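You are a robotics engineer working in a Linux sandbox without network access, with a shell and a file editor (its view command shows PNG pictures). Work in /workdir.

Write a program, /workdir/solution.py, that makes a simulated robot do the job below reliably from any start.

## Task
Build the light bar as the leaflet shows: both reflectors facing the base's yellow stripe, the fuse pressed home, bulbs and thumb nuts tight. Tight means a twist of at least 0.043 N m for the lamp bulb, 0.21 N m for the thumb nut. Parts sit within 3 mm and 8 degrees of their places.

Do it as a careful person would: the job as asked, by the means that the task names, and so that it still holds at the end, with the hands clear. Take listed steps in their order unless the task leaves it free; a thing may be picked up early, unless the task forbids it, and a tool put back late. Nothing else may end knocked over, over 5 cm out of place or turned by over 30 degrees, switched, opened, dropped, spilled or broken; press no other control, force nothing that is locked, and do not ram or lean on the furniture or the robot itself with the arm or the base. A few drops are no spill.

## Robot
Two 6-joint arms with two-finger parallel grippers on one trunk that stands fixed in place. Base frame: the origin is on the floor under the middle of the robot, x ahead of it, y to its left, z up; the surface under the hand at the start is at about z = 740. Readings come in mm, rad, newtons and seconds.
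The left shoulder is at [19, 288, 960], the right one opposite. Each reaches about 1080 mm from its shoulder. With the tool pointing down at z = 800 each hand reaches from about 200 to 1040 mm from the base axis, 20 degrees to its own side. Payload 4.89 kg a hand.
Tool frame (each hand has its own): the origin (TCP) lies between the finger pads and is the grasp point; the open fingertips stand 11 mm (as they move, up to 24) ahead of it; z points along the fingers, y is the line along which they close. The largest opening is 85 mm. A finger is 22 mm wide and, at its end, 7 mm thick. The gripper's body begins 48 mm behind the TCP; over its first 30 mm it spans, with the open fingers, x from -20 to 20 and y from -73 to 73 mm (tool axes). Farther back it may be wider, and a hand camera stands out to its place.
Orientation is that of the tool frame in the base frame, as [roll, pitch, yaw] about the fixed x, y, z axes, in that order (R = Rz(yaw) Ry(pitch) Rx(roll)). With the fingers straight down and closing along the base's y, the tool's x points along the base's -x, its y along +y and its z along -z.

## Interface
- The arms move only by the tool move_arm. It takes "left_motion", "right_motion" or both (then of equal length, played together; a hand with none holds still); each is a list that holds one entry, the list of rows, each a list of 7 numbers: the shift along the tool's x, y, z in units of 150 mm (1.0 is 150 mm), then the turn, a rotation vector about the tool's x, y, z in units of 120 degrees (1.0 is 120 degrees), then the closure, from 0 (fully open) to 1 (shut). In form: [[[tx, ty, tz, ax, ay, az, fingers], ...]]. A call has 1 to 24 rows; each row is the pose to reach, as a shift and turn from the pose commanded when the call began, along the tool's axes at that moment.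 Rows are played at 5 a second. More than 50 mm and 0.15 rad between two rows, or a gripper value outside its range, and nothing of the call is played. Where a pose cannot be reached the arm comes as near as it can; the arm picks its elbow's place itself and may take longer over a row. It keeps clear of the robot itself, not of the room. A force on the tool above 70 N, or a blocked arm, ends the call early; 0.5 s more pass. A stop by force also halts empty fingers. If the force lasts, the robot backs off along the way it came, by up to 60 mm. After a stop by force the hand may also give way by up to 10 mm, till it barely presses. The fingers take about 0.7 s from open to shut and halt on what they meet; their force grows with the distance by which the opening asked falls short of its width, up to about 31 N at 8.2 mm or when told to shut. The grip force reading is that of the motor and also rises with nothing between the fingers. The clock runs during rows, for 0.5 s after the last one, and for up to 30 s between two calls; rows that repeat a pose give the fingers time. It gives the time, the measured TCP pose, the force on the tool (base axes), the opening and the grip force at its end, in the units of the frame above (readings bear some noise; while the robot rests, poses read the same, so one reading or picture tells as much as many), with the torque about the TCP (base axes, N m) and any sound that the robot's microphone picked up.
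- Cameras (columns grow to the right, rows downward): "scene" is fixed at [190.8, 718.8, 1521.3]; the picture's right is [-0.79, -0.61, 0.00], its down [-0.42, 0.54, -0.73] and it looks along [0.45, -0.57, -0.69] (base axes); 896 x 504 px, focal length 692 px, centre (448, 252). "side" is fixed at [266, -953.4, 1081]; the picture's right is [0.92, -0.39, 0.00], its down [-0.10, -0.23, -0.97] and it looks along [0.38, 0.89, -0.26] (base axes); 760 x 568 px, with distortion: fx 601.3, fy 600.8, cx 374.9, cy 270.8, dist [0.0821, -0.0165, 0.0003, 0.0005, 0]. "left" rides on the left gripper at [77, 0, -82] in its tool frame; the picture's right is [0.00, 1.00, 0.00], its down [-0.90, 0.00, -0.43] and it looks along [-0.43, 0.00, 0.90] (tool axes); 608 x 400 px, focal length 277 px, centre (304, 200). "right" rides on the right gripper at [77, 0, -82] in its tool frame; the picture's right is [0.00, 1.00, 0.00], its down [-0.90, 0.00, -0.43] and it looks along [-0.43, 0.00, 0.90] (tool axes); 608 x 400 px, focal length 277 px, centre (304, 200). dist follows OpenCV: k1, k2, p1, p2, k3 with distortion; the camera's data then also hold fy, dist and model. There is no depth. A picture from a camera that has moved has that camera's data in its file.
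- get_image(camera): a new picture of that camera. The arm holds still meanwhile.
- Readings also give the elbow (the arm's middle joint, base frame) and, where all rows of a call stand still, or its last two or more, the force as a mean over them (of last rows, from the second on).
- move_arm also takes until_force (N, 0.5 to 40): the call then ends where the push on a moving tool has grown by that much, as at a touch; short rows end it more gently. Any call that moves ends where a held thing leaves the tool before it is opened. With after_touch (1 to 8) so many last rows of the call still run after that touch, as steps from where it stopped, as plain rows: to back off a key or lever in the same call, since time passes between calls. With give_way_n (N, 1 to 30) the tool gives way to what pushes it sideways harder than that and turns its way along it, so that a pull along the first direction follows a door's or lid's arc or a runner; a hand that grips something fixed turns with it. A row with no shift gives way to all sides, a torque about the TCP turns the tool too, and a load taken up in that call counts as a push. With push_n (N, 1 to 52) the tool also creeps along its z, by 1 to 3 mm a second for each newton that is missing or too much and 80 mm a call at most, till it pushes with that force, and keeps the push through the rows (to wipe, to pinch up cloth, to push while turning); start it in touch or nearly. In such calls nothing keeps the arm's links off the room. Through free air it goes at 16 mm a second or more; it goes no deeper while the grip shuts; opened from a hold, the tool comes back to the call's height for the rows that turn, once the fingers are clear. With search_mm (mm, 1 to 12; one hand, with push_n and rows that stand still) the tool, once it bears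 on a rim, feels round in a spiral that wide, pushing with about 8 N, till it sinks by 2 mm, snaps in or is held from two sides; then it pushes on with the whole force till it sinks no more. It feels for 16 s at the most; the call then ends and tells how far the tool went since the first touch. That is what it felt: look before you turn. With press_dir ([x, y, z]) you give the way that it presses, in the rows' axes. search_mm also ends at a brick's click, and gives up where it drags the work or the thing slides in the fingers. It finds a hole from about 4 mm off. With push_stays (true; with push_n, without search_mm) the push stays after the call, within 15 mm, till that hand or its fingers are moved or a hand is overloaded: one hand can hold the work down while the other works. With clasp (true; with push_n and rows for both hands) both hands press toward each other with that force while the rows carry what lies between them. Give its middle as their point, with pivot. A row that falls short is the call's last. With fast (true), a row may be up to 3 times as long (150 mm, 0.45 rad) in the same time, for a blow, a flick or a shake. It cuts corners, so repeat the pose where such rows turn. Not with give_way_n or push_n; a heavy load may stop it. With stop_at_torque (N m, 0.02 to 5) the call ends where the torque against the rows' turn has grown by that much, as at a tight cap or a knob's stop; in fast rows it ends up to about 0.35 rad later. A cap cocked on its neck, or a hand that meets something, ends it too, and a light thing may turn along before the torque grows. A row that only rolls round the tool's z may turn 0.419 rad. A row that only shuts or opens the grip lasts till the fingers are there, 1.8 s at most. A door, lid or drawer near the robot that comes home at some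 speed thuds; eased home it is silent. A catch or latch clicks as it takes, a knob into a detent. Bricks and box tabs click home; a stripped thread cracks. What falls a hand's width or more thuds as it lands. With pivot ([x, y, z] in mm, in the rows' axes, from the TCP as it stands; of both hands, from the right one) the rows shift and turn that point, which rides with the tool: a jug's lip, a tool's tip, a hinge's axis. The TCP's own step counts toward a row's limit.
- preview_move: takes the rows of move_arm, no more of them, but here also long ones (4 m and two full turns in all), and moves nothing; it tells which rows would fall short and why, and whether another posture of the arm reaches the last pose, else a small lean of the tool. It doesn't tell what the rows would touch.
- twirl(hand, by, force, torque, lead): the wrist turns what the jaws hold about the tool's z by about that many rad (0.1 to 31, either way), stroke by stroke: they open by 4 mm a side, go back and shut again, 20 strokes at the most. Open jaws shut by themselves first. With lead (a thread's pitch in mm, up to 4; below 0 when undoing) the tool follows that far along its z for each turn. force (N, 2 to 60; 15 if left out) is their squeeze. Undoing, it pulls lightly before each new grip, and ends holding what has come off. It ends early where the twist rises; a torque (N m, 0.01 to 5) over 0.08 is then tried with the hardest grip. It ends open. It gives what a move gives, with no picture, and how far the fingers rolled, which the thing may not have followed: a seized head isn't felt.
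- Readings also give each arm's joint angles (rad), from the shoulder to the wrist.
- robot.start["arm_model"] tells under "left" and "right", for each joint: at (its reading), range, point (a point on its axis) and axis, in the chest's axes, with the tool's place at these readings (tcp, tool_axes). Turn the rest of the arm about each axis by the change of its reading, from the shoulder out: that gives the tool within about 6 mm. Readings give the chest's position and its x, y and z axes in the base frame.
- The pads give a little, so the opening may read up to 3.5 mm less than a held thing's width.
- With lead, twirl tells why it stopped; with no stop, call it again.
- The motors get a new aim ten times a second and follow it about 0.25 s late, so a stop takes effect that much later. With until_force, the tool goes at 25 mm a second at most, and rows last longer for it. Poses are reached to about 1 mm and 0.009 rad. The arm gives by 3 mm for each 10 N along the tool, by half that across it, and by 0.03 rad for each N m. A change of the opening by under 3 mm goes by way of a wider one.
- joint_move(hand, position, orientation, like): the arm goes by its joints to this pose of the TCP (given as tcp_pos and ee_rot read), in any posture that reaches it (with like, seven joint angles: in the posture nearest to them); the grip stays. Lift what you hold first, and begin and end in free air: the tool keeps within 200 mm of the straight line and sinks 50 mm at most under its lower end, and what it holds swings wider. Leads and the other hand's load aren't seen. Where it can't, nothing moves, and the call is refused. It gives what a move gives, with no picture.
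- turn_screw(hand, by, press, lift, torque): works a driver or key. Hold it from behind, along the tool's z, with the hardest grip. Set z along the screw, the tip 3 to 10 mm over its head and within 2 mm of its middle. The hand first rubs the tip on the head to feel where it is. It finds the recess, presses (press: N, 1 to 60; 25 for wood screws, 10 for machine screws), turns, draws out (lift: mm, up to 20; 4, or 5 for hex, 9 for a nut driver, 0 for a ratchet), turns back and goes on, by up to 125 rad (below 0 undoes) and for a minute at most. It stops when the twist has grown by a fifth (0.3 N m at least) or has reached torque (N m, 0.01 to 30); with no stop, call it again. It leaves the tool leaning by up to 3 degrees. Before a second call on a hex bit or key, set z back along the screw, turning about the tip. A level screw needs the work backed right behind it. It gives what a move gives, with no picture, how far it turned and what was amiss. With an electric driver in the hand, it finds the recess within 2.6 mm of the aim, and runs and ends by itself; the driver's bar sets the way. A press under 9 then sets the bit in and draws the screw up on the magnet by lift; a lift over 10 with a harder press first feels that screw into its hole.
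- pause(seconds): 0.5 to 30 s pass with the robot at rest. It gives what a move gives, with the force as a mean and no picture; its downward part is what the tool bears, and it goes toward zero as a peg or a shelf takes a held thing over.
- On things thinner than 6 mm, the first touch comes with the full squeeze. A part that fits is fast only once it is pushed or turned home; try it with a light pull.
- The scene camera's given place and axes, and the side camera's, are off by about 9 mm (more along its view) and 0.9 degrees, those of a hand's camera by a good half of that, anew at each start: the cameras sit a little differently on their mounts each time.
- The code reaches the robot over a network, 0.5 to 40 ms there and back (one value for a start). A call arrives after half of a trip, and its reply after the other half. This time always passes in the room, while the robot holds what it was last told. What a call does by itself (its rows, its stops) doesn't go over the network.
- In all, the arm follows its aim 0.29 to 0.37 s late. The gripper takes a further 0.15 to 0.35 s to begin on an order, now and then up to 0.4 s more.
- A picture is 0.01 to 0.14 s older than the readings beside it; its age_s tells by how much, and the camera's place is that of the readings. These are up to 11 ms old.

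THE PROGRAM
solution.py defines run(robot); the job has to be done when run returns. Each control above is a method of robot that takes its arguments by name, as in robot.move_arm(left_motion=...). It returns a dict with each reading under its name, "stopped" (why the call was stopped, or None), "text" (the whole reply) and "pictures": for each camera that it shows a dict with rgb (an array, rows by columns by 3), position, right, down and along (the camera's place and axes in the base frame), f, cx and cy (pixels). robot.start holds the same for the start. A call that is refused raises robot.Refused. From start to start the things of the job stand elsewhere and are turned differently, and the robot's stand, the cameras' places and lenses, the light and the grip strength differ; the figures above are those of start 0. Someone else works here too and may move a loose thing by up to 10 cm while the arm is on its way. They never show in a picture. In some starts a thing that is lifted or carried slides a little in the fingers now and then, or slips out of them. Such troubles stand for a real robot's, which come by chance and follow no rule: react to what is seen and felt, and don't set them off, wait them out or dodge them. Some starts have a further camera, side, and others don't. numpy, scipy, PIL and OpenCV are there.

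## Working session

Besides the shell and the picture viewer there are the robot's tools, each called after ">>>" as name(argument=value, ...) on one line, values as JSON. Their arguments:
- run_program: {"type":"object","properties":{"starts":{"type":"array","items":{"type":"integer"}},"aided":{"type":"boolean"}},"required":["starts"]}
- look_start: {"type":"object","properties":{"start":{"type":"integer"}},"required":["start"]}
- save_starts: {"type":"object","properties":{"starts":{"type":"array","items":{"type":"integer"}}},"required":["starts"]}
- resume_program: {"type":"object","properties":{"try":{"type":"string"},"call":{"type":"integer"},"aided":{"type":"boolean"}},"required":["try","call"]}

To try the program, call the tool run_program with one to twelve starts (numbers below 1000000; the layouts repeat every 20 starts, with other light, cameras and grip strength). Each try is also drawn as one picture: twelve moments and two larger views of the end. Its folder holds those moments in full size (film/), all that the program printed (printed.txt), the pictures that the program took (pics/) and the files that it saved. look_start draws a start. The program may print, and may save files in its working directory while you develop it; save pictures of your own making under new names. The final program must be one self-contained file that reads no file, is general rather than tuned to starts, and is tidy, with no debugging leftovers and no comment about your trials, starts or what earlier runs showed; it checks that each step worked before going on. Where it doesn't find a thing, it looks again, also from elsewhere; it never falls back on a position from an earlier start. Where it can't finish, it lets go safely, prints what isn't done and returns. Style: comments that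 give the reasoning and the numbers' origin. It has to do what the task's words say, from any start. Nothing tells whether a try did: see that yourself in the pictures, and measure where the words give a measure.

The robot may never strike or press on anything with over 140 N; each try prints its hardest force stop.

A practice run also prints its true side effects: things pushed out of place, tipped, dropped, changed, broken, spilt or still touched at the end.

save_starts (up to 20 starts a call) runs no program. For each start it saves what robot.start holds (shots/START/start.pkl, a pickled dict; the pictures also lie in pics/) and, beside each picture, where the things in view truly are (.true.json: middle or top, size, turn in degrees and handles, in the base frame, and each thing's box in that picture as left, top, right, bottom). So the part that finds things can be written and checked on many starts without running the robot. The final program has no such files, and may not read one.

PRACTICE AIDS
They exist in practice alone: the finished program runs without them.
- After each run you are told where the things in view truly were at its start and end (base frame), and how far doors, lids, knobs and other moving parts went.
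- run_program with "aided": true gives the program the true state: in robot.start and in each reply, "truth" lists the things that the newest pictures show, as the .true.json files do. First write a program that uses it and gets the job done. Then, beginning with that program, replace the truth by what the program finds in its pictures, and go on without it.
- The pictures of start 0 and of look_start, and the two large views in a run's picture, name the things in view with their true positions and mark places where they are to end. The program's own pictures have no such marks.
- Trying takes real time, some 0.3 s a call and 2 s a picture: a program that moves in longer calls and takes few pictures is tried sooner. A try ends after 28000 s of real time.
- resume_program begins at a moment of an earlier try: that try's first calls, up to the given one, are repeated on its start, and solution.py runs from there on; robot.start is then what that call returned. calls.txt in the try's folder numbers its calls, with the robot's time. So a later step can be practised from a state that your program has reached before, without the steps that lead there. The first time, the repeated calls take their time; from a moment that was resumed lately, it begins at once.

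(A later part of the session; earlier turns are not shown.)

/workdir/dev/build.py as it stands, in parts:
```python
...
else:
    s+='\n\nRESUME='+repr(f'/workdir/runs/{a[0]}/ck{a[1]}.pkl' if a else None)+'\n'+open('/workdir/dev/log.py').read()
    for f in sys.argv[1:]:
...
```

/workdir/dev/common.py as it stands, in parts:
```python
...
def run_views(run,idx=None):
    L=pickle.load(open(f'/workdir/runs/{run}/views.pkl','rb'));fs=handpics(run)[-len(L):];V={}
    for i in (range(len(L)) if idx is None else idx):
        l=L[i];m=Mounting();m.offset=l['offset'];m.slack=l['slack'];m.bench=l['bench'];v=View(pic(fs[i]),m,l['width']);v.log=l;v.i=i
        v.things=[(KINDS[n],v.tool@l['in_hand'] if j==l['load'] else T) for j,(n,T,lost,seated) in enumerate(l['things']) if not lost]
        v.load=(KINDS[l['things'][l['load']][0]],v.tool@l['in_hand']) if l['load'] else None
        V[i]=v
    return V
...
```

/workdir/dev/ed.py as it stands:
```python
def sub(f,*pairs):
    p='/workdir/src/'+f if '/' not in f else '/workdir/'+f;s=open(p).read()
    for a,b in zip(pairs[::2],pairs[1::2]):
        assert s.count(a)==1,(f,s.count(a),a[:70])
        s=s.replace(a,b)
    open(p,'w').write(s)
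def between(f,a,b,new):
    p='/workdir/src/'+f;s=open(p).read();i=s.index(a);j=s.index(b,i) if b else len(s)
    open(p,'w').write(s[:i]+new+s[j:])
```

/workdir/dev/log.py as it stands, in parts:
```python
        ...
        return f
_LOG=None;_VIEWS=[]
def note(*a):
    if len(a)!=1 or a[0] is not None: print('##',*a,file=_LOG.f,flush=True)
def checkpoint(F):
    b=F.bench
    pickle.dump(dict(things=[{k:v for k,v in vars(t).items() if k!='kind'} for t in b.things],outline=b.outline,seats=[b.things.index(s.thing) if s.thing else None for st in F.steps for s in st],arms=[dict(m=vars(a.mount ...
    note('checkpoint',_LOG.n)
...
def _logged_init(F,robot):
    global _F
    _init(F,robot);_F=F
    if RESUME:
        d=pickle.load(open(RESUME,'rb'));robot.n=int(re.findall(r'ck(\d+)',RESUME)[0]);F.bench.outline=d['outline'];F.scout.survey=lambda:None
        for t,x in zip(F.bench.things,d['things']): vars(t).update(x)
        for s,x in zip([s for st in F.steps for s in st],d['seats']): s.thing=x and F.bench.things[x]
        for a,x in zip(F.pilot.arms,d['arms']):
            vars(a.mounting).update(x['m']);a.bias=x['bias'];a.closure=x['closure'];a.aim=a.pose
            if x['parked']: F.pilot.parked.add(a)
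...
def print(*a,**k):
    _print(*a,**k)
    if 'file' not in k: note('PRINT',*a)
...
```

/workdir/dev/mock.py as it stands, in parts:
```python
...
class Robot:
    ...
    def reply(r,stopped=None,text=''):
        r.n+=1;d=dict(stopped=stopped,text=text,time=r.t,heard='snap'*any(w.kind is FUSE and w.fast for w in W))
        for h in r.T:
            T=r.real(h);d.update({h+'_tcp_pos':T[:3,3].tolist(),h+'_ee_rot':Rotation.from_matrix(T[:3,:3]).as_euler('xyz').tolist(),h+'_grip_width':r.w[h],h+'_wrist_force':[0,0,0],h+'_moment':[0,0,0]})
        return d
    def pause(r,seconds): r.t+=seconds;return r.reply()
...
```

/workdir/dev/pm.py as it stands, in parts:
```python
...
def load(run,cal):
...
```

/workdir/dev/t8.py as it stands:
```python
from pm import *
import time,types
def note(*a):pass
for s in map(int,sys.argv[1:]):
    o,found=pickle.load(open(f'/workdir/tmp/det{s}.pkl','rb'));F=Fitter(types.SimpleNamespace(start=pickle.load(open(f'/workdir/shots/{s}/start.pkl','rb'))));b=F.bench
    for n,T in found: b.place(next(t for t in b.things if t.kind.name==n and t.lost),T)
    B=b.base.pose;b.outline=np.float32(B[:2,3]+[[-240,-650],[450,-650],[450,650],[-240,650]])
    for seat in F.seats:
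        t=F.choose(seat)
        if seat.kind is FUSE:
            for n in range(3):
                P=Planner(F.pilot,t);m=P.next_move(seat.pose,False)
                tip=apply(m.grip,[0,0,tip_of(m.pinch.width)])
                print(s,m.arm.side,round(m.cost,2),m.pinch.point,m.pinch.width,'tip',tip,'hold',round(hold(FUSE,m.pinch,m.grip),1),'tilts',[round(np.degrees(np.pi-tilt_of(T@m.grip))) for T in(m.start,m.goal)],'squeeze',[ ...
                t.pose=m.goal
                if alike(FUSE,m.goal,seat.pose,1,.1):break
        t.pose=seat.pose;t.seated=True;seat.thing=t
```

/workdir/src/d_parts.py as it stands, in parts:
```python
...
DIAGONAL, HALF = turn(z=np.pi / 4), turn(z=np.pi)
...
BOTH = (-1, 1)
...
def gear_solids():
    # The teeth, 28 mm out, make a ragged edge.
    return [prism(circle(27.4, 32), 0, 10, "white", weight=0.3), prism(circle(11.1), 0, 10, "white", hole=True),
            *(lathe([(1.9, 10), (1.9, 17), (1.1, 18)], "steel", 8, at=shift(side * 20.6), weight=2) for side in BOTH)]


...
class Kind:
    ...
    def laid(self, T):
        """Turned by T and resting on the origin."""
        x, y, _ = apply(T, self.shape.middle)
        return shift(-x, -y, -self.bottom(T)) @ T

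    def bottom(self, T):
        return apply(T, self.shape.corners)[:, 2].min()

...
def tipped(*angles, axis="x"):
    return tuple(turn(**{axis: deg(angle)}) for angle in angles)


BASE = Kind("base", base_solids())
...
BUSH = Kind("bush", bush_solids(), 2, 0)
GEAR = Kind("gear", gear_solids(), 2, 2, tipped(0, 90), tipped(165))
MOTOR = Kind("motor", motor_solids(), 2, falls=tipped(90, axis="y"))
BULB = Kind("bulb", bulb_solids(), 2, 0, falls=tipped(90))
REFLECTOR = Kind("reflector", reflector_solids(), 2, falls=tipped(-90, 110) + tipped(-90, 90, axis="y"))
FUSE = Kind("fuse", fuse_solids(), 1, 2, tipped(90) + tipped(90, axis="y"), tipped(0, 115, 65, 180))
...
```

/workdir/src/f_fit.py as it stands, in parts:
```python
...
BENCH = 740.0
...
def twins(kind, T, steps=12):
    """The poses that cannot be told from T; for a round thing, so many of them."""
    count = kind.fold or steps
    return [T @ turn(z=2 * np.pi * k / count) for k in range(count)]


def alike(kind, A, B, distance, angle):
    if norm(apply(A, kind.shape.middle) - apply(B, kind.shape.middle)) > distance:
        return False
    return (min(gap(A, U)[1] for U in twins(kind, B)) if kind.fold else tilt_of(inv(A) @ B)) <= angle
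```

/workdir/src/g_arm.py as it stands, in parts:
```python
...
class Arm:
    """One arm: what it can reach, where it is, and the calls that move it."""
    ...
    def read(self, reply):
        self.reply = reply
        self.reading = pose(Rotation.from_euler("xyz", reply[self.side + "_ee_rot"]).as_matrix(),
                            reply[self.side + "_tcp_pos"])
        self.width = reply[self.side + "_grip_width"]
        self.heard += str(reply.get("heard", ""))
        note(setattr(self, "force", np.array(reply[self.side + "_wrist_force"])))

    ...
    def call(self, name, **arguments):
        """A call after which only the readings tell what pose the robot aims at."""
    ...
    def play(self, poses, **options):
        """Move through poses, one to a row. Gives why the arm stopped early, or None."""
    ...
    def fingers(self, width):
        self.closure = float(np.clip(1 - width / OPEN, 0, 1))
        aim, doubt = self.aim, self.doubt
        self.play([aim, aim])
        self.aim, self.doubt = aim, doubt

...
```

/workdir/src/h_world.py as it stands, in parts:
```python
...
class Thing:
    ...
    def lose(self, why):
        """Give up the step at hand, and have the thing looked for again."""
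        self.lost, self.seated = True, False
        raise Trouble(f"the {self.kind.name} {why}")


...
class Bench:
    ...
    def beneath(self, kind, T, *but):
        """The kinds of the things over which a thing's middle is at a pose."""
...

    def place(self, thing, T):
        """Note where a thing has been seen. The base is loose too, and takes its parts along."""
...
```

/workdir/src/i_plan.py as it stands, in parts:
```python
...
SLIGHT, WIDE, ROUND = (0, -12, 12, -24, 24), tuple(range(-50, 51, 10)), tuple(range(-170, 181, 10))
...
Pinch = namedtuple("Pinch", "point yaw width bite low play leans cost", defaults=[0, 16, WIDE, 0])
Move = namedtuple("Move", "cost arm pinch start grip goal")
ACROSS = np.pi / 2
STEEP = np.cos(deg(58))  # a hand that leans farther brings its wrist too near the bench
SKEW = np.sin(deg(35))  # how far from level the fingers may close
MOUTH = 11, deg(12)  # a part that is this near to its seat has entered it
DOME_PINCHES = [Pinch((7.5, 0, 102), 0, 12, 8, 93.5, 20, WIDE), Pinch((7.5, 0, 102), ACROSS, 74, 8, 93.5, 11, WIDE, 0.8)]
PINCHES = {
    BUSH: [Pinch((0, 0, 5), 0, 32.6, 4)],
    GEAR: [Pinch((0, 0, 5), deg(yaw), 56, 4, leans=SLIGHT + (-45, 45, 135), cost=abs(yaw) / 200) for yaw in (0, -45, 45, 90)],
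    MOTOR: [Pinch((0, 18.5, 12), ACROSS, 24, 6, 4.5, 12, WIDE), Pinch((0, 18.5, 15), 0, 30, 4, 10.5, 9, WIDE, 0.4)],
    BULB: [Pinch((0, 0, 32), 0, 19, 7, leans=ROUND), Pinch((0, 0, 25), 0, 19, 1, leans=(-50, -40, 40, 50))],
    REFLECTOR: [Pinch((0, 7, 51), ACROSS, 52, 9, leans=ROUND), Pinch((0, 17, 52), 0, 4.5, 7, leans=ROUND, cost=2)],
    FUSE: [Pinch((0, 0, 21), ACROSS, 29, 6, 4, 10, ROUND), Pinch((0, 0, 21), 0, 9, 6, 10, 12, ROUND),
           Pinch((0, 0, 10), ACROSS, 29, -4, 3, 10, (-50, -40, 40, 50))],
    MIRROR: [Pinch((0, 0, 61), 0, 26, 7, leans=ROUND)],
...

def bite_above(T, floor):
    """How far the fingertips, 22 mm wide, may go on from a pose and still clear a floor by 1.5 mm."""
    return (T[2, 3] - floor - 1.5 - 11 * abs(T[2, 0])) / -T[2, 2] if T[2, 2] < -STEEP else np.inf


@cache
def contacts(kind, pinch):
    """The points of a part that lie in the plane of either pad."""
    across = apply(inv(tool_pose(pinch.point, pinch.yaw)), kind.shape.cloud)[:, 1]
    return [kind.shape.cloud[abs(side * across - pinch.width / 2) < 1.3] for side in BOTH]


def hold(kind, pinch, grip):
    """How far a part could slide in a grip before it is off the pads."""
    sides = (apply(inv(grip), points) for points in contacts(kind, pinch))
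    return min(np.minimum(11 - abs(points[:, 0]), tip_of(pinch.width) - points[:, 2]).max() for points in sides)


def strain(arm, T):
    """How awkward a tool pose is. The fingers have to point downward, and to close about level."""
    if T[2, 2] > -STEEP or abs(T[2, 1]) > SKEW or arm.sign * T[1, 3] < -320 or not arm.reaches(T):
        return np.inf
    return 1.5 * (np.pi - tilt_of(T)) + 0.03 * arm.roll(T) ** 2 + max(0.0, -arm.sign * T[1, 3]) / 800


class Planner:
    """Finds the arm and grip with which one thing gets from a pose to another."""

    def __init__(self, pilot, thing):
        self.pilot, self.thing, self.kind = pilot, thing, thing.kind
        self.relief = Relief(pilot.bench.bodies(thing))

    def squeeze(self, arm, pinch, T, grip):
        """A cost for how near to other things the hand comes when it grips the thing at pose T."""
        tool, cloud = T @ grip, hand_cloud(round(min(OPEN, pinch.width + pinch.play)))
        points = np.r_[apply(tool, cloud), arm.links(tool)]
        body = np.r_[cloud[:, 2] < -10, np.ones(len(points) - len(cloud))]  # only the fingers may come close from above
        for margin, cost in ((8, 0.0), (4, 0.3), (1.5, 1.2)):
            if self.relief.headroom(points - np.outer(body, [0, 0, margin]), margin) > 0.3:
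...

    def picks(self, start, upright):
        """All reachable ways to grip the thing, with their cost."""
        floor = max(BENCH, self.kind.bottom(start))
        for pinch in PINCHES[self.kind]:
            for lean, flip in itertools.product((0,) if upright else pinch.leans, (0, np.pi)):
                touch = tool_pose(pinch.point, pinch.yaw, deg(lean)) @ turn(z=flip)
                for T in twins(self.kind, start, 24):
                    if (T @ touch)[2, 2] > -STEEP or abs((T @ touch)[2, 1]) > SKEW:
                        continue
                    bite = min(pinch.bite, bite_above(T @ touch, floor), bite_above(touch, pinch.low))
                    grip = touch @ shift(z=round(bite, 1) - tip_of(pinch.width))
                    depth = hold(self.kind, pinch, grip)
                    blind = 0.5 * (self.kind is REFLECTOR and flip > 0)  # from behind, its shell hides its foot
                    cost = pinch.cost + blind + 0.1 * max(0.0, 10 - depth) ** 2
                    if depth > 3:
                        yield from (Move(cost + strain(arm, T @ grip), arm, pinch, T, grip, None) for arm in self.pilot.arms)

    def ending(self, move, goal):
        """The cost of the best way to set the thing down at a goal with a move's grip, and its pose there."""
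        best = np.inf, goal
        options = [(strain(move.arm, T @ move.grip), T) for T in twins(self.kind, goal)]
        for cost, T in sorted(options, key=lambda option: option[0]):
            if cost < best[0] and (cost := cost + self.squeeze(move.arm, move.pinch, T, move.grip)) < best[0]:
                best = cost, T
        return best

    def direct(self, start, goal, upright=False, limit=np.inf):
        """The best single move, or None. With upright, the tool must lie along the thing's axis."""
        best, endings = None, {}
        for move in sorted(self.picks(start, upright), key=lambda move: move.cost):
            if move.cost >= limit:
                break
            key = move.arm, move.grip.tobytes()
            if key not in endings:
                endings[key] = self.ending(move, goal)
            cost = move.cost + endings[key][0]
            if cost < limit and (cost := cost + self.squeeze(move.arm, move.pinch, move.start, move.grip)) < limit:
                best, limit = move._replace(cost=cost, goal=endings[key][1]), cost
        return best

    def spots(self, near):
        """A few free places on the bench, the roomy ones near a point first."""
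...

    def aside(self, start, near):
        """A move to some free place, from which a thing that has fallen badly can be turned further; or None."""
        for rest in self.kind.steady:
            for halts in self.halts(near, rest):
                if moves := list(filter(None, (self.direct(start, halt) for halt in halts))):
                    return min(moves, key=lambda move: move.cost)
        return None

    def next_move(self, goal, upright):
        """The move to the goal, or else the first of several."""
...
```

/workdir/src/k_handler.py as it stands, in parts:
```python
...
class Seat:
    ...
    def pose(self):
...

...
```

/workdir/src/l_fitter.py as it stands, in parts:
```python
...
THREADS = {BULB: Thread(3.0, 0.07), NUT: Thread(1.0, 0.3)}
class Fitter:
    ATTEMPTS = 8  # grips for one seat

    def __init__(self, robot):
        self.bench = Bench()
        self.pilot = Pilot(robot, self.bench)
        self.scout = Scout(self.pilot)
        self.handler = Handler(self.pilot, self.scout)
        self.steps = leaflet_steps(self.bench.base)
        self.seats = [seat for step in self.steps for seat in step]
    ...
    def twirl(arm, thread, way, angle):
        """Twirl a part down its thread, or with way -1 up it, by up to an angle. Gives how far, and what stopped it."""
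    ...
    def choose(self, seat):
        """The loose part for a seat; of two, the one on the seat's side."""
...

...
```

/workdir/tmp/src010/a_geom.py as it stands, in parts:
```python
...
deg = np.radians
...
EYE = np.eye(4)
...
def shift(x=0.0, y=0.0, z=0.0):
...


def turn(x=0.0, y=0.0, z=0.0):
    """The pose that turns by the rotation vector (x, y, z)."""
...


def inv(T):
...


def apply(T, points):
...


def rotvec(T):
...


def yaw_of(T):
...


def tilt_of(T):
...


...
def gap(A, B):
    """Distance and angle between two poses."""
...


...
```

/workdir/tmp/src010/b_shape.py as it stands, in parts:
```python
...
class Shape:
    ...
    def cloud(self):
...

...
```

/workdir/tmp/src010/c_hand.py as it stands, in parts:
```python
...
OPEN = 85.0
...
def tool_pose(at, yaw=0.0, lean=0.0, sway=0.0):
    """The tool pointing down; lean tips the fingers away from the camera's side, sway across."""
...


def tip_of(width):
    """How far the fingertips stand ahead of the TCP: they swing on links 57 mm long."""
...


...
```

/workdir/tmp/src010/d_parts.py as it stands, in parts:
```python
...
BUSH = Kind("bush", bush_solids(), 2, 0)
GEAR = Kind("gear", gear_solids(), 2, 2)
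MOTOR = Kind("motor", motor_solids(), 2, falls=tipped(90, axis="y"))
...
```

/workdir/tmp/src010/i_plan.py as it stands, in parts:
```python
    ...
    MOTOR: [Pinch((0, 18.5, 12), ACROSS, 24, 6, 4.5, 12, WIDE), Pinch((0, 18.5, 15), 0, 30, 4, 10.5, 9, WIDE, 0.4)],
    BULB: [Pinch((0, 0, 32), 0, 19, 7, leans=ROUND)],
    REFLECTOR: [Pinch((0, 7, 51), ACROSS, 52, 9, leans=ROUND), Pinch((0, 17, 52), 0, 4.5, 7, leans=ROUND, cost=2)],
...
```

```bash
cd /workdir/dev; cat > t9.py <<'EOF'
# every rest of every kind, at free places: is there a plan?
from pm import *
import time,types
def note(*a):pass
s=int(sys.argv[1]);R=np.random.default_rng(1)
o,found=pickle.load(open(f'/workdir/tmp/det{s}.pkl','rb'));F=Fitter(types.SimpleNamespace(start=pickle.load(open(f'/workdir/shots/{s}/start.pkl','rb'))));b=F.bench
for n,T in found: b.place(next(t for t in b.things if t.kind.name==n and t.lost),T)
B=b.base.pose;b.outline=np.float32(B[:2,3]+[[-340,-650],[450,-650],[450,650],[-340,650]])
done=set()
for seat in F.seats:
    t=F.choose(seat);k=t.kind
    if k not in done and (len(sys.argv)<3 or k.name in sys.argv[2:]):
        done.add(k);spot=Planner(F.pilot,t).spots(np.array([620,-250]))[0]
        for i,rest in enumerate(k.rests):
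            if not i and k is not FUSE: continue
            out=[];t0=time.time()
            for yaw in (10,100,190,280):
                t.pose=shift(*spot,BENCH)@turn(z=deg(yaw))@rest;t.lost=False;seq=''
                for n in range(4):
                    try: m=Planner(F.pilot,t).next_move(seat.pose,k in THREADS)
                    except Trouble: seq+='NONE';break
                    seq+=f'[w{m.pinch.width} h{hold(k,m.pinch,m.grip):.0f} {np.degrees(np.pi-tilt_of(m.start@m.grip)):.0f}/{np.degrees(np.pi-tilt_of(m.goal@m.grip)):.0f}]';t.pose=m.goal
                    if alike(k,m.goal,seat.pose,1,.1):break
                else: seq+='LOOP'
                out.append(seq)
            print(k.name,i,spot,np.degrees(rotvec(rest)).round(),' | '.join(out),round(time.time()-t0),'s',flush=True)
    t.pose=seat.pose;t.seated=True;t.lost=False;seat.thing=t
EOF
time python t9.py 0
```

```text
    None
    None
gear 1 [ 665 -285] [90.  0.  0.] NONE | NONE | NONE | NONE 4 s
gear 2 [ 665 -285] [165.   0.   0.] NONE | NONE | NONE | NONE 6 s
motor 1 [ 455 -360] [ 0. 90.  0.] NONE | [w30 h4 50/40][w24 h8 30/30] | NONE | [w30 h4 50/40][w24 h8 30/30] 7 s
bulb 1 [ 485 -240] [90.  0.  0.] NONE | NONE | [w19 h9 40/50][w19 h11 0/0] | [w19 h9 40/50][w19 h11 0/0] 12 s
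reflector 1 [ 455 -255] [-90.  -0.  -0.] [w52 h7 40/50] | [w52 h7 40/50] | [w52 h7 40/50] | NONE 3 s
reflector 2 [ 455 -255] [110.   0.   0.] NONE | NONE | NONE | NONE 6 s
reflector 3 [ 455 -255] [ -0. -90.  -0.] [w4.5 h11 40/50][w52 h11 0/0] | [w4.5 h11 40/50][w52 h11 0/0] | NONE | [w4.5 h11 40/50][w52 h11 0/0] 7 s
reflector 4 [ 455 -255] [ 0. 90.  0.] NONE | [w4.5 h11 50/40][w52 h11 0/0] | [w4.5 h11 40/50][w52 h11 0/0] | NONE 8 s
fuse 0 [ 500 -210] [90.  0.  0.] [w29 h7 0/0][w29 h5 50/40] | [w29 h7 0/0][w29 h5 50/40] | [w29 h5 50/40] | [w29 h5 50/40] 8 s
fuse 1 [ 500 -210] [ 0. 90.  0.] [w9 h11 0/0][w9 h11 50/40][w9 h11 0/0] | [w9 h11 50/40][w9 h11 0/0] | [w9 h11 40/50][w9 h11 0/0] | [w9 h11 0/0][w9 h11 50/40][w9 h11 0/0] 7 s
fuse 2 [ 500 -210] [0. 0. 0.] [w9 h11 0/0] | [w9 h11 0/0] | [w9 h11 0/0] | [w9 h11 0/0] 0 s
fuse 3 [ 500 -210] [115.   0.   0.] NONE | NONE | [w29 h7 15/10][w29 h5 50/40] | [w29 h7 15/10][w29 h5 50/40] 32 s
fuse 4 [ 500 -210] [65.  0.  0.] [w29 h11 15/50] | [w29 h5 15/50] | [w29 h10 25/40] | [w29 h10 25/40] 1 s
fuse 5 [ 500 -210] [180.   0.   0.] [w29 h6 50/40][w29 h5 50/40] | [w29 h6 50/40][w29 h5 50/40] | [w29 h6 50/40][w29 h5 50/40] | [w29 h6 50/40][w29 h5 50/40] 18 s
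mirror 1 [ 470 -240] [90.  0.  0.] NONE | NONE | [w26 h11 50/40][w26 h11 0/0] | [w26 h11 40/50][w26 h11 0/0] 4 s
cover 1 [ 530 -315] [90.  0.  0.] [w38 h4 50/40] | [w38 h4 50/40] | [w38 h4 50/40] | NONE 1 s
cover 2 [ 530 -315] [ 0. 90.  0.] NONE | [w10 h7 50/40] | NONE | [w10 h7 50/40] 1 s
thumb nut 1 [ 590 -270] [90.  0.  0.] [w27.5 h3 50/40][w27.5 h10 0/0] | [w27.5 h9 0/0][w27.5 h3 50/40][w27.5 h10 0/0] | [w27.5 h3 52/40][w27.5 h10 0/0] | [w27.5 h3 52/40][w27.5 h10 0/0] 7 s
thumb nut 2 [ 590 -270] [43.  0.  0.] [w27.5 h10 43/0] | [w27.5 h7 24/20][w27.5 h10 0/0] | [w27.5 h7 27/20][w27.5 h10 0/0] | [w27.5 h10 43/0] 1 s
thumb nut 3 [ 590 -270] [180.   0.   0.] NONE | NONE | NONE | NONE 31 s
real	2m45.425s
user	2m57.172s
sys	0m0.703s
```

```bash
cd /workdir/runs; for s in 20 24 27 28 30 31 23; do echo == $s; awk '/===== fuse/{p=1} /===== mirror/{p=0} p' 010_start$s/log.txt | grep -E "^## (move|gripped|press|pushed|finger|SEATED)|snap" | cut -c1-200; done; grep -n "FUSE:" -A2 ../tmp/src010/i_plan.py
```

```text
== 20
## move left 2.59 29 40.0 50.0 [678.16  -4.06 754.  ]
## gripped 28.7 29
## pushed {} [-0.05  0.1   8.87] [-1.9 -0.3  5. ]
## pushed {'search_mm': 3} [ 0.15 -1.51  5.47] [-0.4  0.9  4.5]
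## press 10 3.7556354320676064 [0.1 0.9 7.5]
408 move_arm left 4 {'push_n': 15} t=796.4 [655.5, -4.0, 794.5] [-3.138, -0.894, -0.08] F [-2.0, 3.2, 12.9] M [0.01, -0.19, 0.23] w 28.7 24.6  heard: snap {'heard': 'snap'}
## press 15 1.7459667179447251 [-2.   3.2 12.9]
## press 20 1.0825332924488293 [-2.1  3.2 20.4]
## press 25 0.9438600138477113 [-4.1  5.4 24.9]
## press 30 -4.209821531564899 [-0.9  3.1 22.9]
## press 3 -4.311842367434565 [2.1 0.4 1.4]
## press -2 -4.123093690760129 [ 2.2  1.1 -1.8]
## press 5 -4.166850615207636 [-0.5  0.4  5.9]
## finger press 4 [ 1.98 -1.03  0.99] [-1.1  0.6  4.3]
## finger press 15 [ 2.38 -1.03  0.69] [-3.6  1.7 15.5]
## finger press 35 [ 2.58 -0.93  0.09] [-4.6  3.2 35.2]
## finger press 4 [ 1.78 -0.93  0.79] [-0.5  0.1  4.7]
## SEATED fuse True [1.06 0.57 0.  ] -179.5
== 24
## move right 0.12 29 0.0 0.0 [590.7 -90.  744.5]
## gripped 28.7 29
## move right 2.4 29 40.0 50.0 [762.46  28.71 754.  ]
## gripped 0.1 29
## move right 2.7 29 40.0 50.0 [762.46  28.71 754.  ]
## gripped 29.1 29
## pushed {} [ 0.48  0.45 10.94] [0.5 0.2 3.5]
## pushed {'search_mm': 3} [-4.56 -0.65  4.81] [-0.5  1.3  0.1]
## press 10 4.596765315398898 [-2.9  0.5 10.5]
504 move_arm right 4 {'push_n': 15} t=930.6 [735.1, 28.9, 794.9] [3.121, 0.888, 3.056] F [-1.9, -1.5, 10.8] M [-0.04, -0.2, -0.06] w 29.1 29.6  heard: snap {'heard': 'snap'}
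## press 15 1.3414867323031103 [-1.9 -1.5 10.8]
## press 20 0.5446299990121588 [-3.5  0.4 18.3]
## press 25 0.2535751174791585 [-0.8 -0.1 24.2]
## press 30 0.07177343687055782 [-2.2 -0.1 30.8]
## press 3 0.06487308905161626 [1.6 3.1 3.1]
## press -2 0.1894613289633753 [ 1.1  3.6 -2.5]
## press 5 0.21054541735850307 [0.9 4.4 4.8]
## finger press 4 [0.51 0.13 0.56] [0.6 1.7 2.8]
## finger press 15 [0.91 0.03 0.16] [-1.6 -1.1 14.5]
## finger press 35 [ 1.21  0.33 -0.24] [-5.1 -4.8 34.4]
## finger press 4 [0.91 0.23 0.06] [-0.9  0.   4.4]
## SEATED fuse True [ 0.01 -0.26 -0.  ] -179.1
== 27
## move left 2.54 29 50.0 40.0 [635.67 -61.55 754.  ]
## gripped 0.0 29
## move left 2.55 29 40.0 50.0 [635.67 -61.55 754.  ]
## gripped 28.8 29
## pushed {} [-0.38  0.16  7.52] [ 1.2 -3.   4.3]
## press 10 5.448195557471195 [-1.   0.4  9.3]
482 move_arm left 4 {'push_n': 15} t=869.6 [615.0, -61.2, 793.6] [-3.138, 0.878, 3.113] F [-0.3, 1.2, 10.3] M [-0.03, -0.23, -0.01] w 28.8 28.4  heard: snap {'heard': 'snap'}
## press 15 1.1479743995055287 [-0.3  1.2 10.3]
## press 20 0.9961352453011614 [-0.3  3.4 19.7]
## press 25 0.9565873619523018 [-1.6  3.1 23.3]
## press 30 0.8492258548859581 [-0.8  4.  30. ]
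## press 3 1.0923582164887193 [0.8 0.5 2. ]
## press -2 1.3605299132196933 [-0.3  0.4 -3.3]
## press 5 1.3586834027398709 [-0.4  1.9  3.4]
## finger press 4 [0.08 2.16 1.25] [-0.9  0.3  4.6]
## finger press 15 [0.58 2.16 0.95] [-3.1  2.8 14.3]
## finger press 35 [0.78 1.86 0.75] [-6.7  6.5 34.2]
## finger press 4 [0.38 1.96 1.25] [-1.5  1.1  4.1]
## SEATED fuse True [ 0.62 -0.37  0.  ] 179.0
== 28
## move left 2.52 29 40.0 50.0 [778.52  90.63 754.  ]
## gripped 28.9 29
## pushed {} [-0.08 -0.04  8.62] [0.3 0.7 4.5]
## press 10 6.996129682131254 [0.4 1.1 8. ]
## press 15 3.5362195578696856 [-1.3  1.   9.8]
438 move_arm left 4 {'push_n': 20} t=813.0 [759.0, 90.6, 794.5] [-3.138, 0.85, 3.068] F [-4.4, 2.9, 19.4] M [0.11, -0.3, 0.13] w 28.9 39.8  heard: snap {'heard': 'snap'}
## press 20 1.2399541044947 [-4.4  2.9 19.4]
## press 25 0.9457149407674024 [-6.4  2.  23.3]
## press 30 0.7496014616692719 [-6.5  2.7 30.3]
## press 3 0.7956426109678887 [-3.5 -1.1  4. ]
## press -2 1.1577371713664206 [-1.2 -2.1 -2.9]
## press 5 1.0567101374347203 [-4.2  0.   4.7]
## finger press 4 [0.06 1.17 1.67] [-0.3  1.1  4.2]
## finger press 15 [0.06 1.17 1.17] [-2.3  0.4 15.5]
## finger press 35 [0.96 0.97 0.67] [-6.8  4.2 36. ]
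## finger press 4 [-0.04  0.97  1.17] [0.3 0.2 3.5]
## SEATED fuse True [ 0.15 -0.49 -0.  ] 178.3
== 30
## move right 2.47 29 50.0 40.0 [775.76 -79.97 754.  ]
## gripped 0.0 29
## move right 2.47 29 50.0 40.0 [775.76 -79.97 754.  ]
## gripped 0.0 29
## move right 2.47 29 50.0 40.0 [775.76 -79.97 754.  ]
## gripped 0.2 29
## move right 2.46 29 50.0 40.0 [775.76 -79.97 754.  ]
## gripped 0.1 29
## move right 2.5 29 40.0 50.0 [775.76 -79.97 754.  ]
## gripped 28.7 29
## pushed {} [-0.22 -0.3   7.28] [ 0.  -0.9  4.5]
## press 10 5.179703337042497 [ 0.  -0.4  9.6]
560 move_arm right 4 {'push_n': 15} t=1015.2 [750.8, -78.0, 791.6] [3.135, 1.002, 3.063] F [-0.5, -0.3, 11.4] M [-0.03, -0.2, 0.03] w 28.7 39.7  heard: snap {'heard': 'snap'}
## press 15 0.9822829220440781 [-0.5 -0.3 11.4]
## press 20 0.815229245836349 [-0.9 -2.2 19.6]
## press 25 0.5471127026756903 [-0.4 -2.2 23.7]
## press 30 -0.32201867621029123 [-0.8 -3.3 28.1]
## press 3 -0.2234850157750543 [1.8 0.4 3. ]
## press -2 -0.024106125270009215 [ 2.4  2.1 -2.4]
## press 5 -0.09665179753631037 [-0.9 -0.1  4.7]
## finger press 4 [ 0.72 -0.15  0.68] [ 0.4 -2.7  4.7]
## finger press 15 [ 1.32 -0.15  0.48] [-2.1 -2.8 16.3]
## finger press 35 [ 1.72 -0.15  0.18] [-5.4 -4.9 34.6]
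## finger press 4 [ 0.82 -0.05  0.58] [ 0.7 -1.4  4.3]
## SEATED fuse True [-0.59 -0.15 -0.  ] 179.3
== 31
## move right 2.57 29 50.0 40.0 [670.31 102.97 754.  ]
## gripped 0.0 29
## move right 2.57 29 50.0 40.0 [670.31 102.97 754.  ]
## gripped 0.0 29
## move right 2.62 29 40.0 50.0 [670.31 102.97 754.  ]
## gripped 28.8 29
## pushed {} [-0.36 -0.08  6.84] [ 0.7 -1.   3.6]
## press 10 5.7682561284171925 [-0.6 -1.4  8.3]
490 move_arm right 4 {'push_n': 15} t=907.5 [648.1, 103.9, 795.2] [-3.138, 0.888, 3.115] F [-0.7, -1.9, 10.6] M [-0.04, -0.24, -0.04] w 28.8 20.9  heard: snap {'heard': 'snap'}
## press 15 1.1335167819581784 [-0.7 -1.9 10.6]
## press 20 0.46472766132103516 [-1.6 -2.2 19.3]
## press 25 0.17600332276913377 [-1.8 -1.2 24.7]
## press 30 -0.2662747304992763 [-3.9 -2.7 29.2]
## press 3 0.1733907623114419 [-1.4  2.5  3.3]
## press -2 0.4248615416734083 [-1.5  1.4 -3.4]
## press 5 0.3593137672173725 [-0.6 -0.2  3.6]
## finger press 4 [-1.39  0.07  0.41] [-0.9 -0.7  4.6]
## finger press 15 [-0.59  0.27  0.21] [-2.8 -2.7 15.6]
## finger press 35 [-0.29  0.27 -0.19] [-7.3 -6.7 35.5]
## finger press 4 [-1.09  0.27  0.21] [-1.1 -0.6  5.1]
## SEATED fuse True [-0.54 -0.3   0.  ] -179.9
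== 23
## move right 0.16 29 0.0 0.0 [665.  119.3 744.5]
## gripped 29.4 29
## move left 2.43 29 50.0 40.0 [763.51 -45.38 754.  ]
## gripped 0.0 29
## move left 2.49 29 50.0 40.0 [763.51 -45.38 754.  ]
## gripped 0.0 29
## move left 2.54 29 40.0 50.0 [763.51 -45.38 754.  ]
## gripped 28.9 29
## pushed {} [0.48 0.03 7.36] [0.6 0.  4.6]
## press 10 5.236692209326634 [-1.   0.8  8.8]
523 move_arm left 4 {'push_n': 15} t=1022.9 [740.8, -45.0, 795.1] [3.136, 0.878, 3.083] F [0.0, 1.8, 8.6] M [0.05, -0.15, -0.05] w 28.9 31.1  heard: snap {'heard': 'snap'}
## press 15 0.5819725393358794 [0.  1.8 8.6]
## press 20 0.33670549251485227 [-1.5  2.9 19.4]
## press 25 0.07826352909091838 [-2.   4.4 25.2]
## press 30 -0.7264265156578631 [-1.8  3.1 28.1]
## press 3 -0.8011930808438592 [1.3 0.6 2.5]
## press -2 -0.6364786244232619 [-0.4  1.  -1.3]
## press 5 -0.6556517778487887 [-0.6  1.4  4.6]
## finger press 4 [ 1.65 -0.04  0.78] [-0.9  0.2  4.3]
## finger press 15 [1.65 0.06 0.58] [-0.9  1.  13.1]
## finger press 35 [ 2.35  0.06 -0.02] [-4.7  2.8 34.2]
## finger press 4 [1.85 0.16 0.68] [-1.   0.5  4.2]
## SEATED fuse True [ 1.07 -0.52 -0.  ] 178.7
22:    FUSE: [Pinch((0, 0, 21), ACROSS, 29, 6, 4, 10, ROUND), Pinch((0, 0, 21), 0, 9, 6, 10, 12, ROUND)],
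23-    MIRROR: [Pinch((0, 0, 61), 0, 26, 7, leans=ROUND)],
24-    RED: DOME_PINCHES,
```

```bash
cd /workdir/dev; cat > /tmp/e.py <<'EOF'
from ed import *
sub('i_plan.py',"STEEP = np.cos(deg(58))","STEEP = np.cos(deg(62))",
"leans=SLIGHT + (-45, 45, 135), cost","leans=SLIGHT, cost",
"Pinch((0, 0, 32), 0, 19, 7, leans=ROUND), Pinch((0, 0, 25), 0, 19, 1, leans=(-50, -40, 40, 50))]","Pinch((0, 0, 32), 0, 19, 7, leans=ROUND)]",
"""ACROSS, 29, 6, 4, 10, ROUND), Pinch((0, 0, 21), 0, 9, 6, 10, 12, ROUND),
           Pinch((0, 0, 10), ACROSS, 29, -4, 3, 10, (-50, -40, 40, 50))],""","ACROSS, 29, 6, 8, 10, ROUND), Pinch((0, 0, 21), 0, 9, 6, 10, 12, ROUND)],")
between('i_plan.py',"def bite_above","def strain",'''@cache
def contacts(kind, pinch):
    """The points of a part that lie in the plane of either pad."""
    across = apply(inv(tool_pose(pinch.point, pinch.yaw)), kind.shape.cloud)[:, 1]
    return [kind.shape.cloud[abs(side * across - pinch.width / 2) < 1.3] for side in BOTH]


def hold(kind, pinch, grip):
    """How far a part could slide in a grip before it is off the pads, which are 22 mm wide."""
    sides = (apply(inv(grip), points) for points in contacts(kind, pinch))
    return min(np.minimum(11 - abs(points[:, 0]), tip_of(pinch.width) - points[:, 2]).max() for points in sides)


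@cache
def deepest_grip(kind, pinch, lean, floor):
    """The tool's pose in a part's frame, and its hold. The floor is the plane on which the part lies, in that frame.

    The tips clear the floor and the seat by 1.5 mm. A leaning pad reaches lowest
    with one corner, so it may hold better a little aside of the pinch's point.
    """
    def grip(aside):
        T = tool_pose(pinch.point, pinch.yaw, deg(lean)) @ shift(aside)
        bites = [(height - 1.5 - 11 * abs(x) - (pinch.width + pinch.play) / 2 * abs(y)) / -z
                 for x, y, z, height in np.array([floor, (0, 0, 1, -pinch.low)]) @ T if z < -STEEP]
        T = T @ shift(z=round(min([pinch.bite, *bites]), 1) - tip_of(pinch.width))
        return T, hold(kind, pinch, T) - abs(aside) / 20

    centred = grip(0)
    return centred if centred[1] > 7 else max(map(grip, range(-10, 11, 2)), key=lambda pair: pair[1])


''')
between('i_plan.py',"    def picks","    def ending",'''    def picks(self, start, upright):
        """All ways to grip the thing, with their cost."""
        floor = tuple(start[2] - [0, 0, 0, max(BENCH, self.kind.bottom(start))])
        for pinch in PINCHES[self.kind]:
            for lean, spin in itertools.product((0,) if upright else pinch.leans, twins(self.kind, EYE, 24)):
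                T = start @ spin
                if not downward(T @ tool_pose(pinch.point, pinch.yaw, deg(lean))):
                    continue
                grip, depth = deepest_grip(self.kind, pinch, lean, tuple(np.round(floor @ spin, 3)))
                for flip, arm in itertools.product((EYE, HALF), self.pilot.arms) if depth > 3 else ():
                    blind = 0.5 * (self.kind is REFLECTOR and flip is HALF)  # from behind, its shell hides its foot
                    cost = pinch.cost + blind + 0.1 * max(0.0, 10 - depth) ** 2 + strain(arm, T @ grip @ flip)
                    yield Move(cost, arm, pinch, T, grip @ flip, None)

''')
sub('i_plan.py','''def strain(arm, T):
    """How awkward a tool pose is. The fingers have to point downward, and to close about level."""
    if T[2, 2] > -STEEP or abs(T[2, 1]) > SKEW or arm''','''def downward(T):
    """Whether the fingers point downward at a tool pose, and close about level."""
    return T[2, 2] < -STEEP and abs(T[2, 1]) < SKEW


def strain(arm, T):
    """How awkward a tool pose is."""
    if not downward(T) or arm''',
"floor = tuple(start[2] - [0, 0, 0, max(BENCH, self.kind.bottom(start))])","floor = start[2] - [0, 0, 0, max(BENCH, self.kind.bottom(start))]",
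'''    def direct(self, start, goal, upright=False, limit=np.inf):
        """The best single move, or None. With upright, the tool must lie along the thing's axis."""
        best, endings = None, {}
        for move in sorted(self.picks(start, upright), key=lambda move: move.cost):
''','''    def direct(self, picks, goal, limit=np.inf):
        """The best single move that begins with one of some picks, or None."""
        best, endings = None, {}
        for move in sorted(picks, key=lambda move: move.cost):
''','''    def picks(self, start, upright):
        """All ways to grip the thing, with their cost."""''','''    def picks(self, start, upright=False):
        """All ways to grip the thing, with their cost. With upright, the tool must lie along the thing's axis."""''')
between('i_plan.py',"    def aside",None,'''    def route(self, start, goal, upright):
        """The move to the goal, or else the first of two, or None."""
        # What has fallen onto the base is put on the bench first, so that the work can be looked over.
        fallen = BASE in self.pilot.bench.beneath(self.kind, start) and not alike(self.kind, start, goal, *MOUTH)
        best = None if fallen else self.direct(self.picks(start, upright), goal)
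        limit = best.cost - 2.5 if best else np.inf  # what the risks of another grip are worth
        picks = list(self.picks(start)) if limit > 1 else []
        for halts in self.halts(goal[:2, 3] * HANDY, self.kind.steady[0], tilt_of(start) > deg(30)) if picks else ():
            for halt in halts:
                first = self.direct(picks, halt, limit)
                second = first and self.direct(self.picks(halt, upright), goal, limit - first.cost)
                if second:
                    best, limit = first, first.cost + second.cost
            if limit < 3.5:
                break
        return best

    def detour(self, start, goal, upright):
        """For a thing that has fallen badly: a move that lays it down so that there is a route from there, or None."""
        picks = list(self.picks(start))
        for rest in (*self.kind.steady[1:], self.kind.laid(start), self.kind.steady[0]):
            moves = (self.direct(picks, halt) for halts in self.halts(goal[:2, 3] * HANDY, rest) for halt in halts)
            for move in sorted(itertools.islice(filter(None, moves), 8), key=lambda move: move.cost):
                if self.route(move.goal, goal, upright):
                    return move
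        return None

    def next_move(self, goal, upright):
        move = self.route(self.thing.pose, goal, upright) or self.detour(self.thing.pose, goal, upright)
        if not move:
            self.thing.lose("lies where neither hand can take it")
        return move


''')
sub('i_plan.py',"DOME_PINCHES = [","HANDY = 0.8, 0.5  # takes a place toward the robot and toward its middle, where both hands reach\nDOME_PINCHES = [")
sub('d_parts.py','gear_solids(), 2, 2, tipped(0, 90), tipped(165))','gear_solids(), 2, 2)')
sub('l_fitter.py',"ATTEMPTS = 8","ATTEMPTS = 12")
EOF
PYTHONPATH=. python /tmp/e.py; python t8.py 0 1 4 8 11 15 17 18 | grep -v None; time python t9.py 0
```

```text
0 left 5.16 (0, 0, 21) 29 tip [ 0.    2.65 20.22] hold 5.1 tilts [31, 60] squeeze [0.0, 0.0] start tilt 91.0
1 right 2.55 (0, 0, 21) 29 tip [-0.   -1.14 22.83] hold 6.2 tilts [10, 10] squeeze [0.3, 0.0] start tilt 90.0
1 right 5.15 (0, 0, 21) 29 tip [-0.   -6.55 20.34] hold 5.1 tilts [60, 30] squeeze [0.0, 0.0] start tilt 90.0
4 right 1.47 (0, 0, 21) 29 tip [-0.  -2.2 21. ] hold 6.3 tilts [2, 0] squeeze [0.0, 0.0] start tilt 92.0
4 right 5.09 (0, 0, 21) 29 tip [-0.   -2.47 20.12] hold 5.1 tilts [30, 60] squeeze [0.0, 0.0] start tilt 90.0
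8 left 4.91 (0, 0, 21) 29 tip [ 0.    5.12 20.88] hold 5.3 tilts [48, 40] squeeze [0.0, 0.0] start tilt 88.0
11 right 4.46 (0, 0, 21) 29 tip [ 0.    1.39 21.8 ] hold 5.8 tilts [26, 60] squeeze [0.0, 0.0] start tilt 86.0
15 left 5.69 (0, 0, 21) 29 tip [ 0.    5.95 18.75] hold 4.6 tilts [52, 40] squeeze [0.0, 0.0] start tilt 92.0
15 right 1.3 (0, 0, 21) 9 tip [ 0.  0. 15.] hold 11.0 tilts [0, 0] squeeze [1.2, 0.0] start tilt 0.0
17 left 1.28 (0, 0, 21) 9 tip [ 0.  0. 15.] hold 11.0 tilts [1, 0] squeeze [1.2, 0.0] start tilt 1.0
18 right 1.34 (0, 0, 21) 29 tip [-0.   -3.25 21.57] hold 7.8 tilts [6, 10] squeeze [0.3, 0.0] start tilt 106.0
18 right 5.07 (0, 0, 21) 29 tip [-0.   -2.47 20.12] hold 5.1 tilts [30, 60] squeeze [0.0, 0.0] start tilt 90.0
    None
    None
motor 1 [ 455 -360] [ 0. 90.  0.] NONE | [w30 h5 60/30][w24 h8 30/30] | NONE | [w30 h5 60/30][w24 h8 30/30] 5 s
bulb 1 [ 485 -240] [90.  0.  0.] [w19 h6 33/60][w19 h11 0/0] | [w19 h10 0/0][w19 h6 33/60][w19 h11 0/0] | [w19 h9 30/60][w19 h11 0/0] | [w19 h9 30/60][w19 h11 0/0] 7 s
reflector 1 [ 455 -255] [-90.  -0.  -0.] [w52 h8 60/30] | [w52 h8 60/30] | [w52 h8 30/60] | [w52 h9 0/0][w52 h8 30/60] 1 s
reflector 2 [ 455 -255] [110.   0.   0.] [w52 h4 60/50][w52 h11 0/0] | [w52 h8 0/0][w52 h4 50/60][w52 h11 0/0] | [w52 h4 60/50][w52 h11 0/0] | [w52 h4 60/50][w52 h11 0/0] 4 s
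reflector 3 [ 455 -255] [ -0. -90.  -0.] [w4.5 h11 30/60][w52 h11 0/0] | [w4.5 h11 30/60][w52 h11 0/0] | [w4.5 h11 0/0][w4.5 h11 30/60][w52 h11 0/0] | [w4.5 h11 30/60][w52 h11 0/0] 4 s
reflector 4 [ 455 -255] [ 0. 90.  0.] [w4.5 h11 30/60][w52 h11 0/0] | [w4.5 h11 50/40][w52 h11 0/0] | [w4.5 h11 30/60][w52 h11 0/0] | [w4.5 h11 30/60][w52 h11 0/0] 3 s
fuse 0 [ 500 -210] [90.  0.  0.] [w29 h7 0/0][w29 h5 30/60] | [w29 h7 0/0][w29 h5 60/30] | [w29 h5 30/60] | [w29 h5 30/60] 5 s
fuse 1 [ 500 -210] [ 0. 90.  0.] [w9 h11 0/0][w9 h11 50/40][w9 h11 0/0] | [w9 h11 50/40][w9 h11 0/0] | [w9 h11 30/60][w9 h11 0/0] | [w9 h11 0/0][w9 h11 50/40][w9 h11 0/0] 2 s
fuse 2 [ 500 -210] [0. 0. 0.] [w9 h11 0/0] | [w9 h11 0/0] | [w9 h11 0/0] | [w9 h11 0/0] 0 s
fuse 3 [ 500 -210] [115.   0.   0.] [w29 h10 5/5][w29 h7 15/10][w29 h5 30/60] | [w29 h10 5/5][w29 h7 15/10][w29 h5 60/30] | [w29 h7 15/10][w29 h5 60/30] | [w29 h7 15/10][w29 h5 30/60] 33 s
fuse 4 [ 500 -210] [65.  0.  0.] [w29 h9 5/60] | [w29 h9 5/60] | [w29 h10 25/40] | [w29 h10 25/40] 0 s
fuse 5 [ 500 -210] [180.   0.   0.] [w9 h11 30/60][w9 h11 30/60][w9 h11 0/0] | [w9 h11 50/40][w9 h11 50/40][w9 h11 0/0] | [w9 h11 30/60][w9 h11 30/60][w9 h11 0/0] | [w9 h11 50/40][w9 h11 50/40][w9 h11 0/0] 8 s
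mirror 1 [ 470 -240] [90.  0.  0.] [w26 h11 0/0][w26 h11 40/50][w26 h11 0/0] | [w26 h11 0/0][w26 h11 40/50][w26 h11 0/0] | [w26 h11 60/30][w26 h11 0/0] | [w26 h11 30/60][w26 h11 0/0] 5 s
cover 1 [ 530 -315] [90.  0.  0.] [w38 h7 60/30] | [w38 h7 40/50] | [w38 h7 60/30] | NONE 1 s
cover 2 [ 530 -315] [ 0. 90.  0.] NONE | [w10 h7 50/40] | NONE | [w10 h7 50/40] 1 s
thumb nut 1 [ 590 -270] [90.  0.  0.] [w27.5 h6 60/30][w27.5 h10 0/0] | [w27.5 h9 0/0][w27.5 h6 40/50][w27.5 h10 0/0] | [w27.5 h4 33/60][w27.5 h10 0/0] | [w27.5 h6 30/60][w27.5 h10 0/0] 9 s
thumb nut 2 [ 590 -270] [43.  0.  0.] [w27.5 h10 43/0] | [w27.5 h7 16/30][w27.5 h10 0/0] | [w27.5 h7 27/20][w27.5 h10 0/0] | [w27.5 h10 43/0] 1 s
thumb nut 3 [ 590 -270] [180.   0.   0.] [w27.5 h6 60/30][w27.5 h6 40/50][w27.5 h10 0/0] | [w27.5 h6 60/30][w27.5 h6 40/50][w27.5 h10 0/0] | [w27.5 h6 60/30][w27.5 h6 40/50][w27.5 h10 0/0] | [w27.5 h6 60/30][w27.5 h6 40/50][w27.5 h10 0/0] 17 s
real	1m48.481s
user	2m2.108s
sys	0m0.064s
```

```bash
cd /workdir/dev; cat > /tmp/e.py <<'EOF'
from ed import *
sub('i_plan.py',"    return 1.5 * (np.pi - tilt_of(T)) + 0.03","    lean = np.pi - tilt_of(T)\n    return 1.3 * lean + lean ** 4 + 0.03",
"30, 4, 10.5, 9, WIDE, 0.4)","30, 4, 10.5, 9, ROUND, 0.4)")
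EOF
PYTHONPATH=. python /tmp/e.py; cat > x2.py <<'EOF'
# practice harness: opens the fingers during some carries, and goes on after a failed seat
_R=None;_GONE=[];_DROPPED=set();CHANCE=0.5
_missing=Bench.missing
Bench.missing=lambda b:[t for t in _missing(b) if t not in _GONE]
_follow=Arm.follow
def _dropping_follow(a,poses):
    global _R
    if _R is None: _R=np.random.default_rng(int(abs(a.robot.start['left_tcp_pos'][0]*1000+a.robot.start['pictures']['left']['rgb'].sum())))
    t=a.load
    if t and t not in _DROPPED and len(poses)>6 and gap(poses[0],poses[-1])[0]>40:
        _DROPPED.add(t)
        if _R.random()<CHANCE:
            k=int(_R.integers(1,len(poses)-1));first=max(0,k-18)
            if first: a.play(poses[:first])
            wide=float(np.clip(1-(a.held+6)/OPEN,0,1))
            rows=[]
            for j,T in list(enumerate(poses+poses[-1:]*3))[first:k+4]:
                S=inv(a.aim)@T;rows.append([*map(float,S[:3,3]/150),*map(float,rotvec(S)/deg(120)),wide if j>=k else a.closure])
            a.call('move_arm',**{a.side+'_motion':[rows]})
            note('DROP',t.kind.name,k,len(poses),'height',round(t.kind.bottom(t.pose)-BENCH),t.pose[:2,3])
            a.pause(0.5);a.play([a.aim]*2);a.pause(1.0)
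            note('NOT DROPPED');return a.move(poses[-1])
    return _follow(a,poses)
Arm.follow=_dropping_follow
_advance=Fitter.advance
def _go_on(F,seat):
    try:
        if seat.attempts>7: raise LookupError('too many attempts')
        _advance(F,seat)
    except Trouble: raise
    except Exception as e:
        print('GIVEN UP',seat.kind.name,repr(e),'' if type(e) is LookupError else traceback.format_exc());_GONE.extend(t for t in F.bench.things if t.lost and t is not F.bench.base)
        for a in F.pilot.arms:
            if a.load: a.load.lost=True;_GONE.append(a.load);a.load=None;a.fingers(a.width+12)
        F.steps=[[s for s in st if s is not seat] for st in F.steps]
Fitter.advance=_go_on
def after_screw(F,arm,seat,thing):
    u=_R.random()
    if u<0.12:
        arm.fingers(arm.held-6 if seat.kind is BULB else 0);M=[]
        for j in range(14):
            if j: arm.play([arm.aim@turn(z=-0.012)]*2)
            m=[]
            for _ in range(4): arm.pause(0.5);m.append(arm.reply[arm.side+'_moment'][2])
            M.append((round(float(yaw_of(arm.reading)),3),round(float(np.mean(m)),3)))
        note('BREAKAWAY',seat.kind.name,M)
        note('RETWIRL',F.twirl(arm,THREADS[seat.kind],1,10))
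    elif u<0.2: thing.lose('is to be unscrewed as a test')
EOF
python - <<'EOF'
import re
p='/workdir/dev/log.py';s=open(p).read()
s=s.replace("for st in F.steps for s in st],arms","for s in F.seats],arms").replace("zip([s for st in F.steps for s in st],","zip(F.seats,").replace("_LOG=None;_VIEWS=[]","_LOG=None;_VIEWS=[]\ndef after_screw(*a): pass")
open(p,'w').write(s)
EOF
python t8.py 0 4 11 15 | grep -v None; python build.py x2.py
cat > t10.py <<'EOF'
from common import *
V=run_views('010_start22',range(116,140))
for i,v in V.items(): print(i,v.log['side'],v.log['load'],[(round(np.degrees(yaw_of(T))),T[:2,3].round().tolist(),lost) for n,T,lost,s in v.log['things'] if n=='red dome'])
EOF
python t10.py; grep "#T lens dome" ../runs/010_start22/log.txt | awk '/ 0.0 \(740/' | head
```

```text
0 left 6.13 (0, 0, 21) 29 tip [ 0.    2.65 20.22] hold 5.1 tilts [31, 60] squeeze [0.0, 0.0] start tilt 91.0
4 right 1.55 (0, 0, 21) 29 tip [-0.  -2.2 21. ] hold 6.3 tilts [2, 0] squeeze [0.0, 0.0] start tilt 92.0
4 right 5.87 (0, 0, 21) 29 tip [ 0.    5.44 21.26] hold 4.8 tilts [50, 40] squeeze [0.0, 0.0] start tilt 90.0
11 right 4.91 (0, 0, 21) 29 tip [ 0.    3.12 21.01] hold 5.6 tilts [36, 50] squeeze [0.0, 0.0] start tilt 86.0
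15 left 6.29 (0, 0, 21) 29 tip [ 0.    5.95 18.75] hold 4.6 tilts [52, 40] squeeze [0.0, 0.0] start tilt 92.0
15 right 1.3 (0, 0, 21) 9 tip [ 0.  0. 15.] hold 11.0 tilts [0, 0] squeeze [1.2, 0.0] start tilt 0.0
2089 lines
116 left None [(133, [972.0, 232.0], False)]
117 left None [(133, [972.0, 232.0], False)]
118 left None [(133, [972.0, 232.0], False)]
119 left 3 [(133, [972.0, 231.0], False)]
120 left None [(128, [945.0, 208.0], True)]
121 left None [(128, [945.0, 208.0], True)]
122 left None [(128, [945.0, 208.0], True)]
123 left None [(-47, [972.0, 232.0], False)]
124 left None [(-47, [972.0, 232.0], False)]
125 left 3 [(-47, [972.0, 233.0], False)]
126 left None [(-7, [898.0, 167.0], True)]
127 left None [(-7, [898.0, 167.0], True)]
128 left None [(-7, [898.0, 167.0], True)]
129 left None [(-33, [980.0, 212.0], False)]
130 left None [(-33, [980.0, 212.0], False)]
131 left 3 [(-34, [980.0, 212.0], False)]
132 left None [(0, [801.0, 272.0], True)]
133 left None [(0, [801.0, 272.0], True)]
134 left None [(0, [801.0, 272.0], True)]
135 left None [(-16, [868.0, 252.0], False)]
136 left None [(-16, [868.0, 252.0], False)]
137 left 3 [(-17, [868.0, 252.0], False)]
138 left 3 [(90, [787.0, 17.0], False)]
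139 left 3 [(90, [786.0, 18.0], False)]
```

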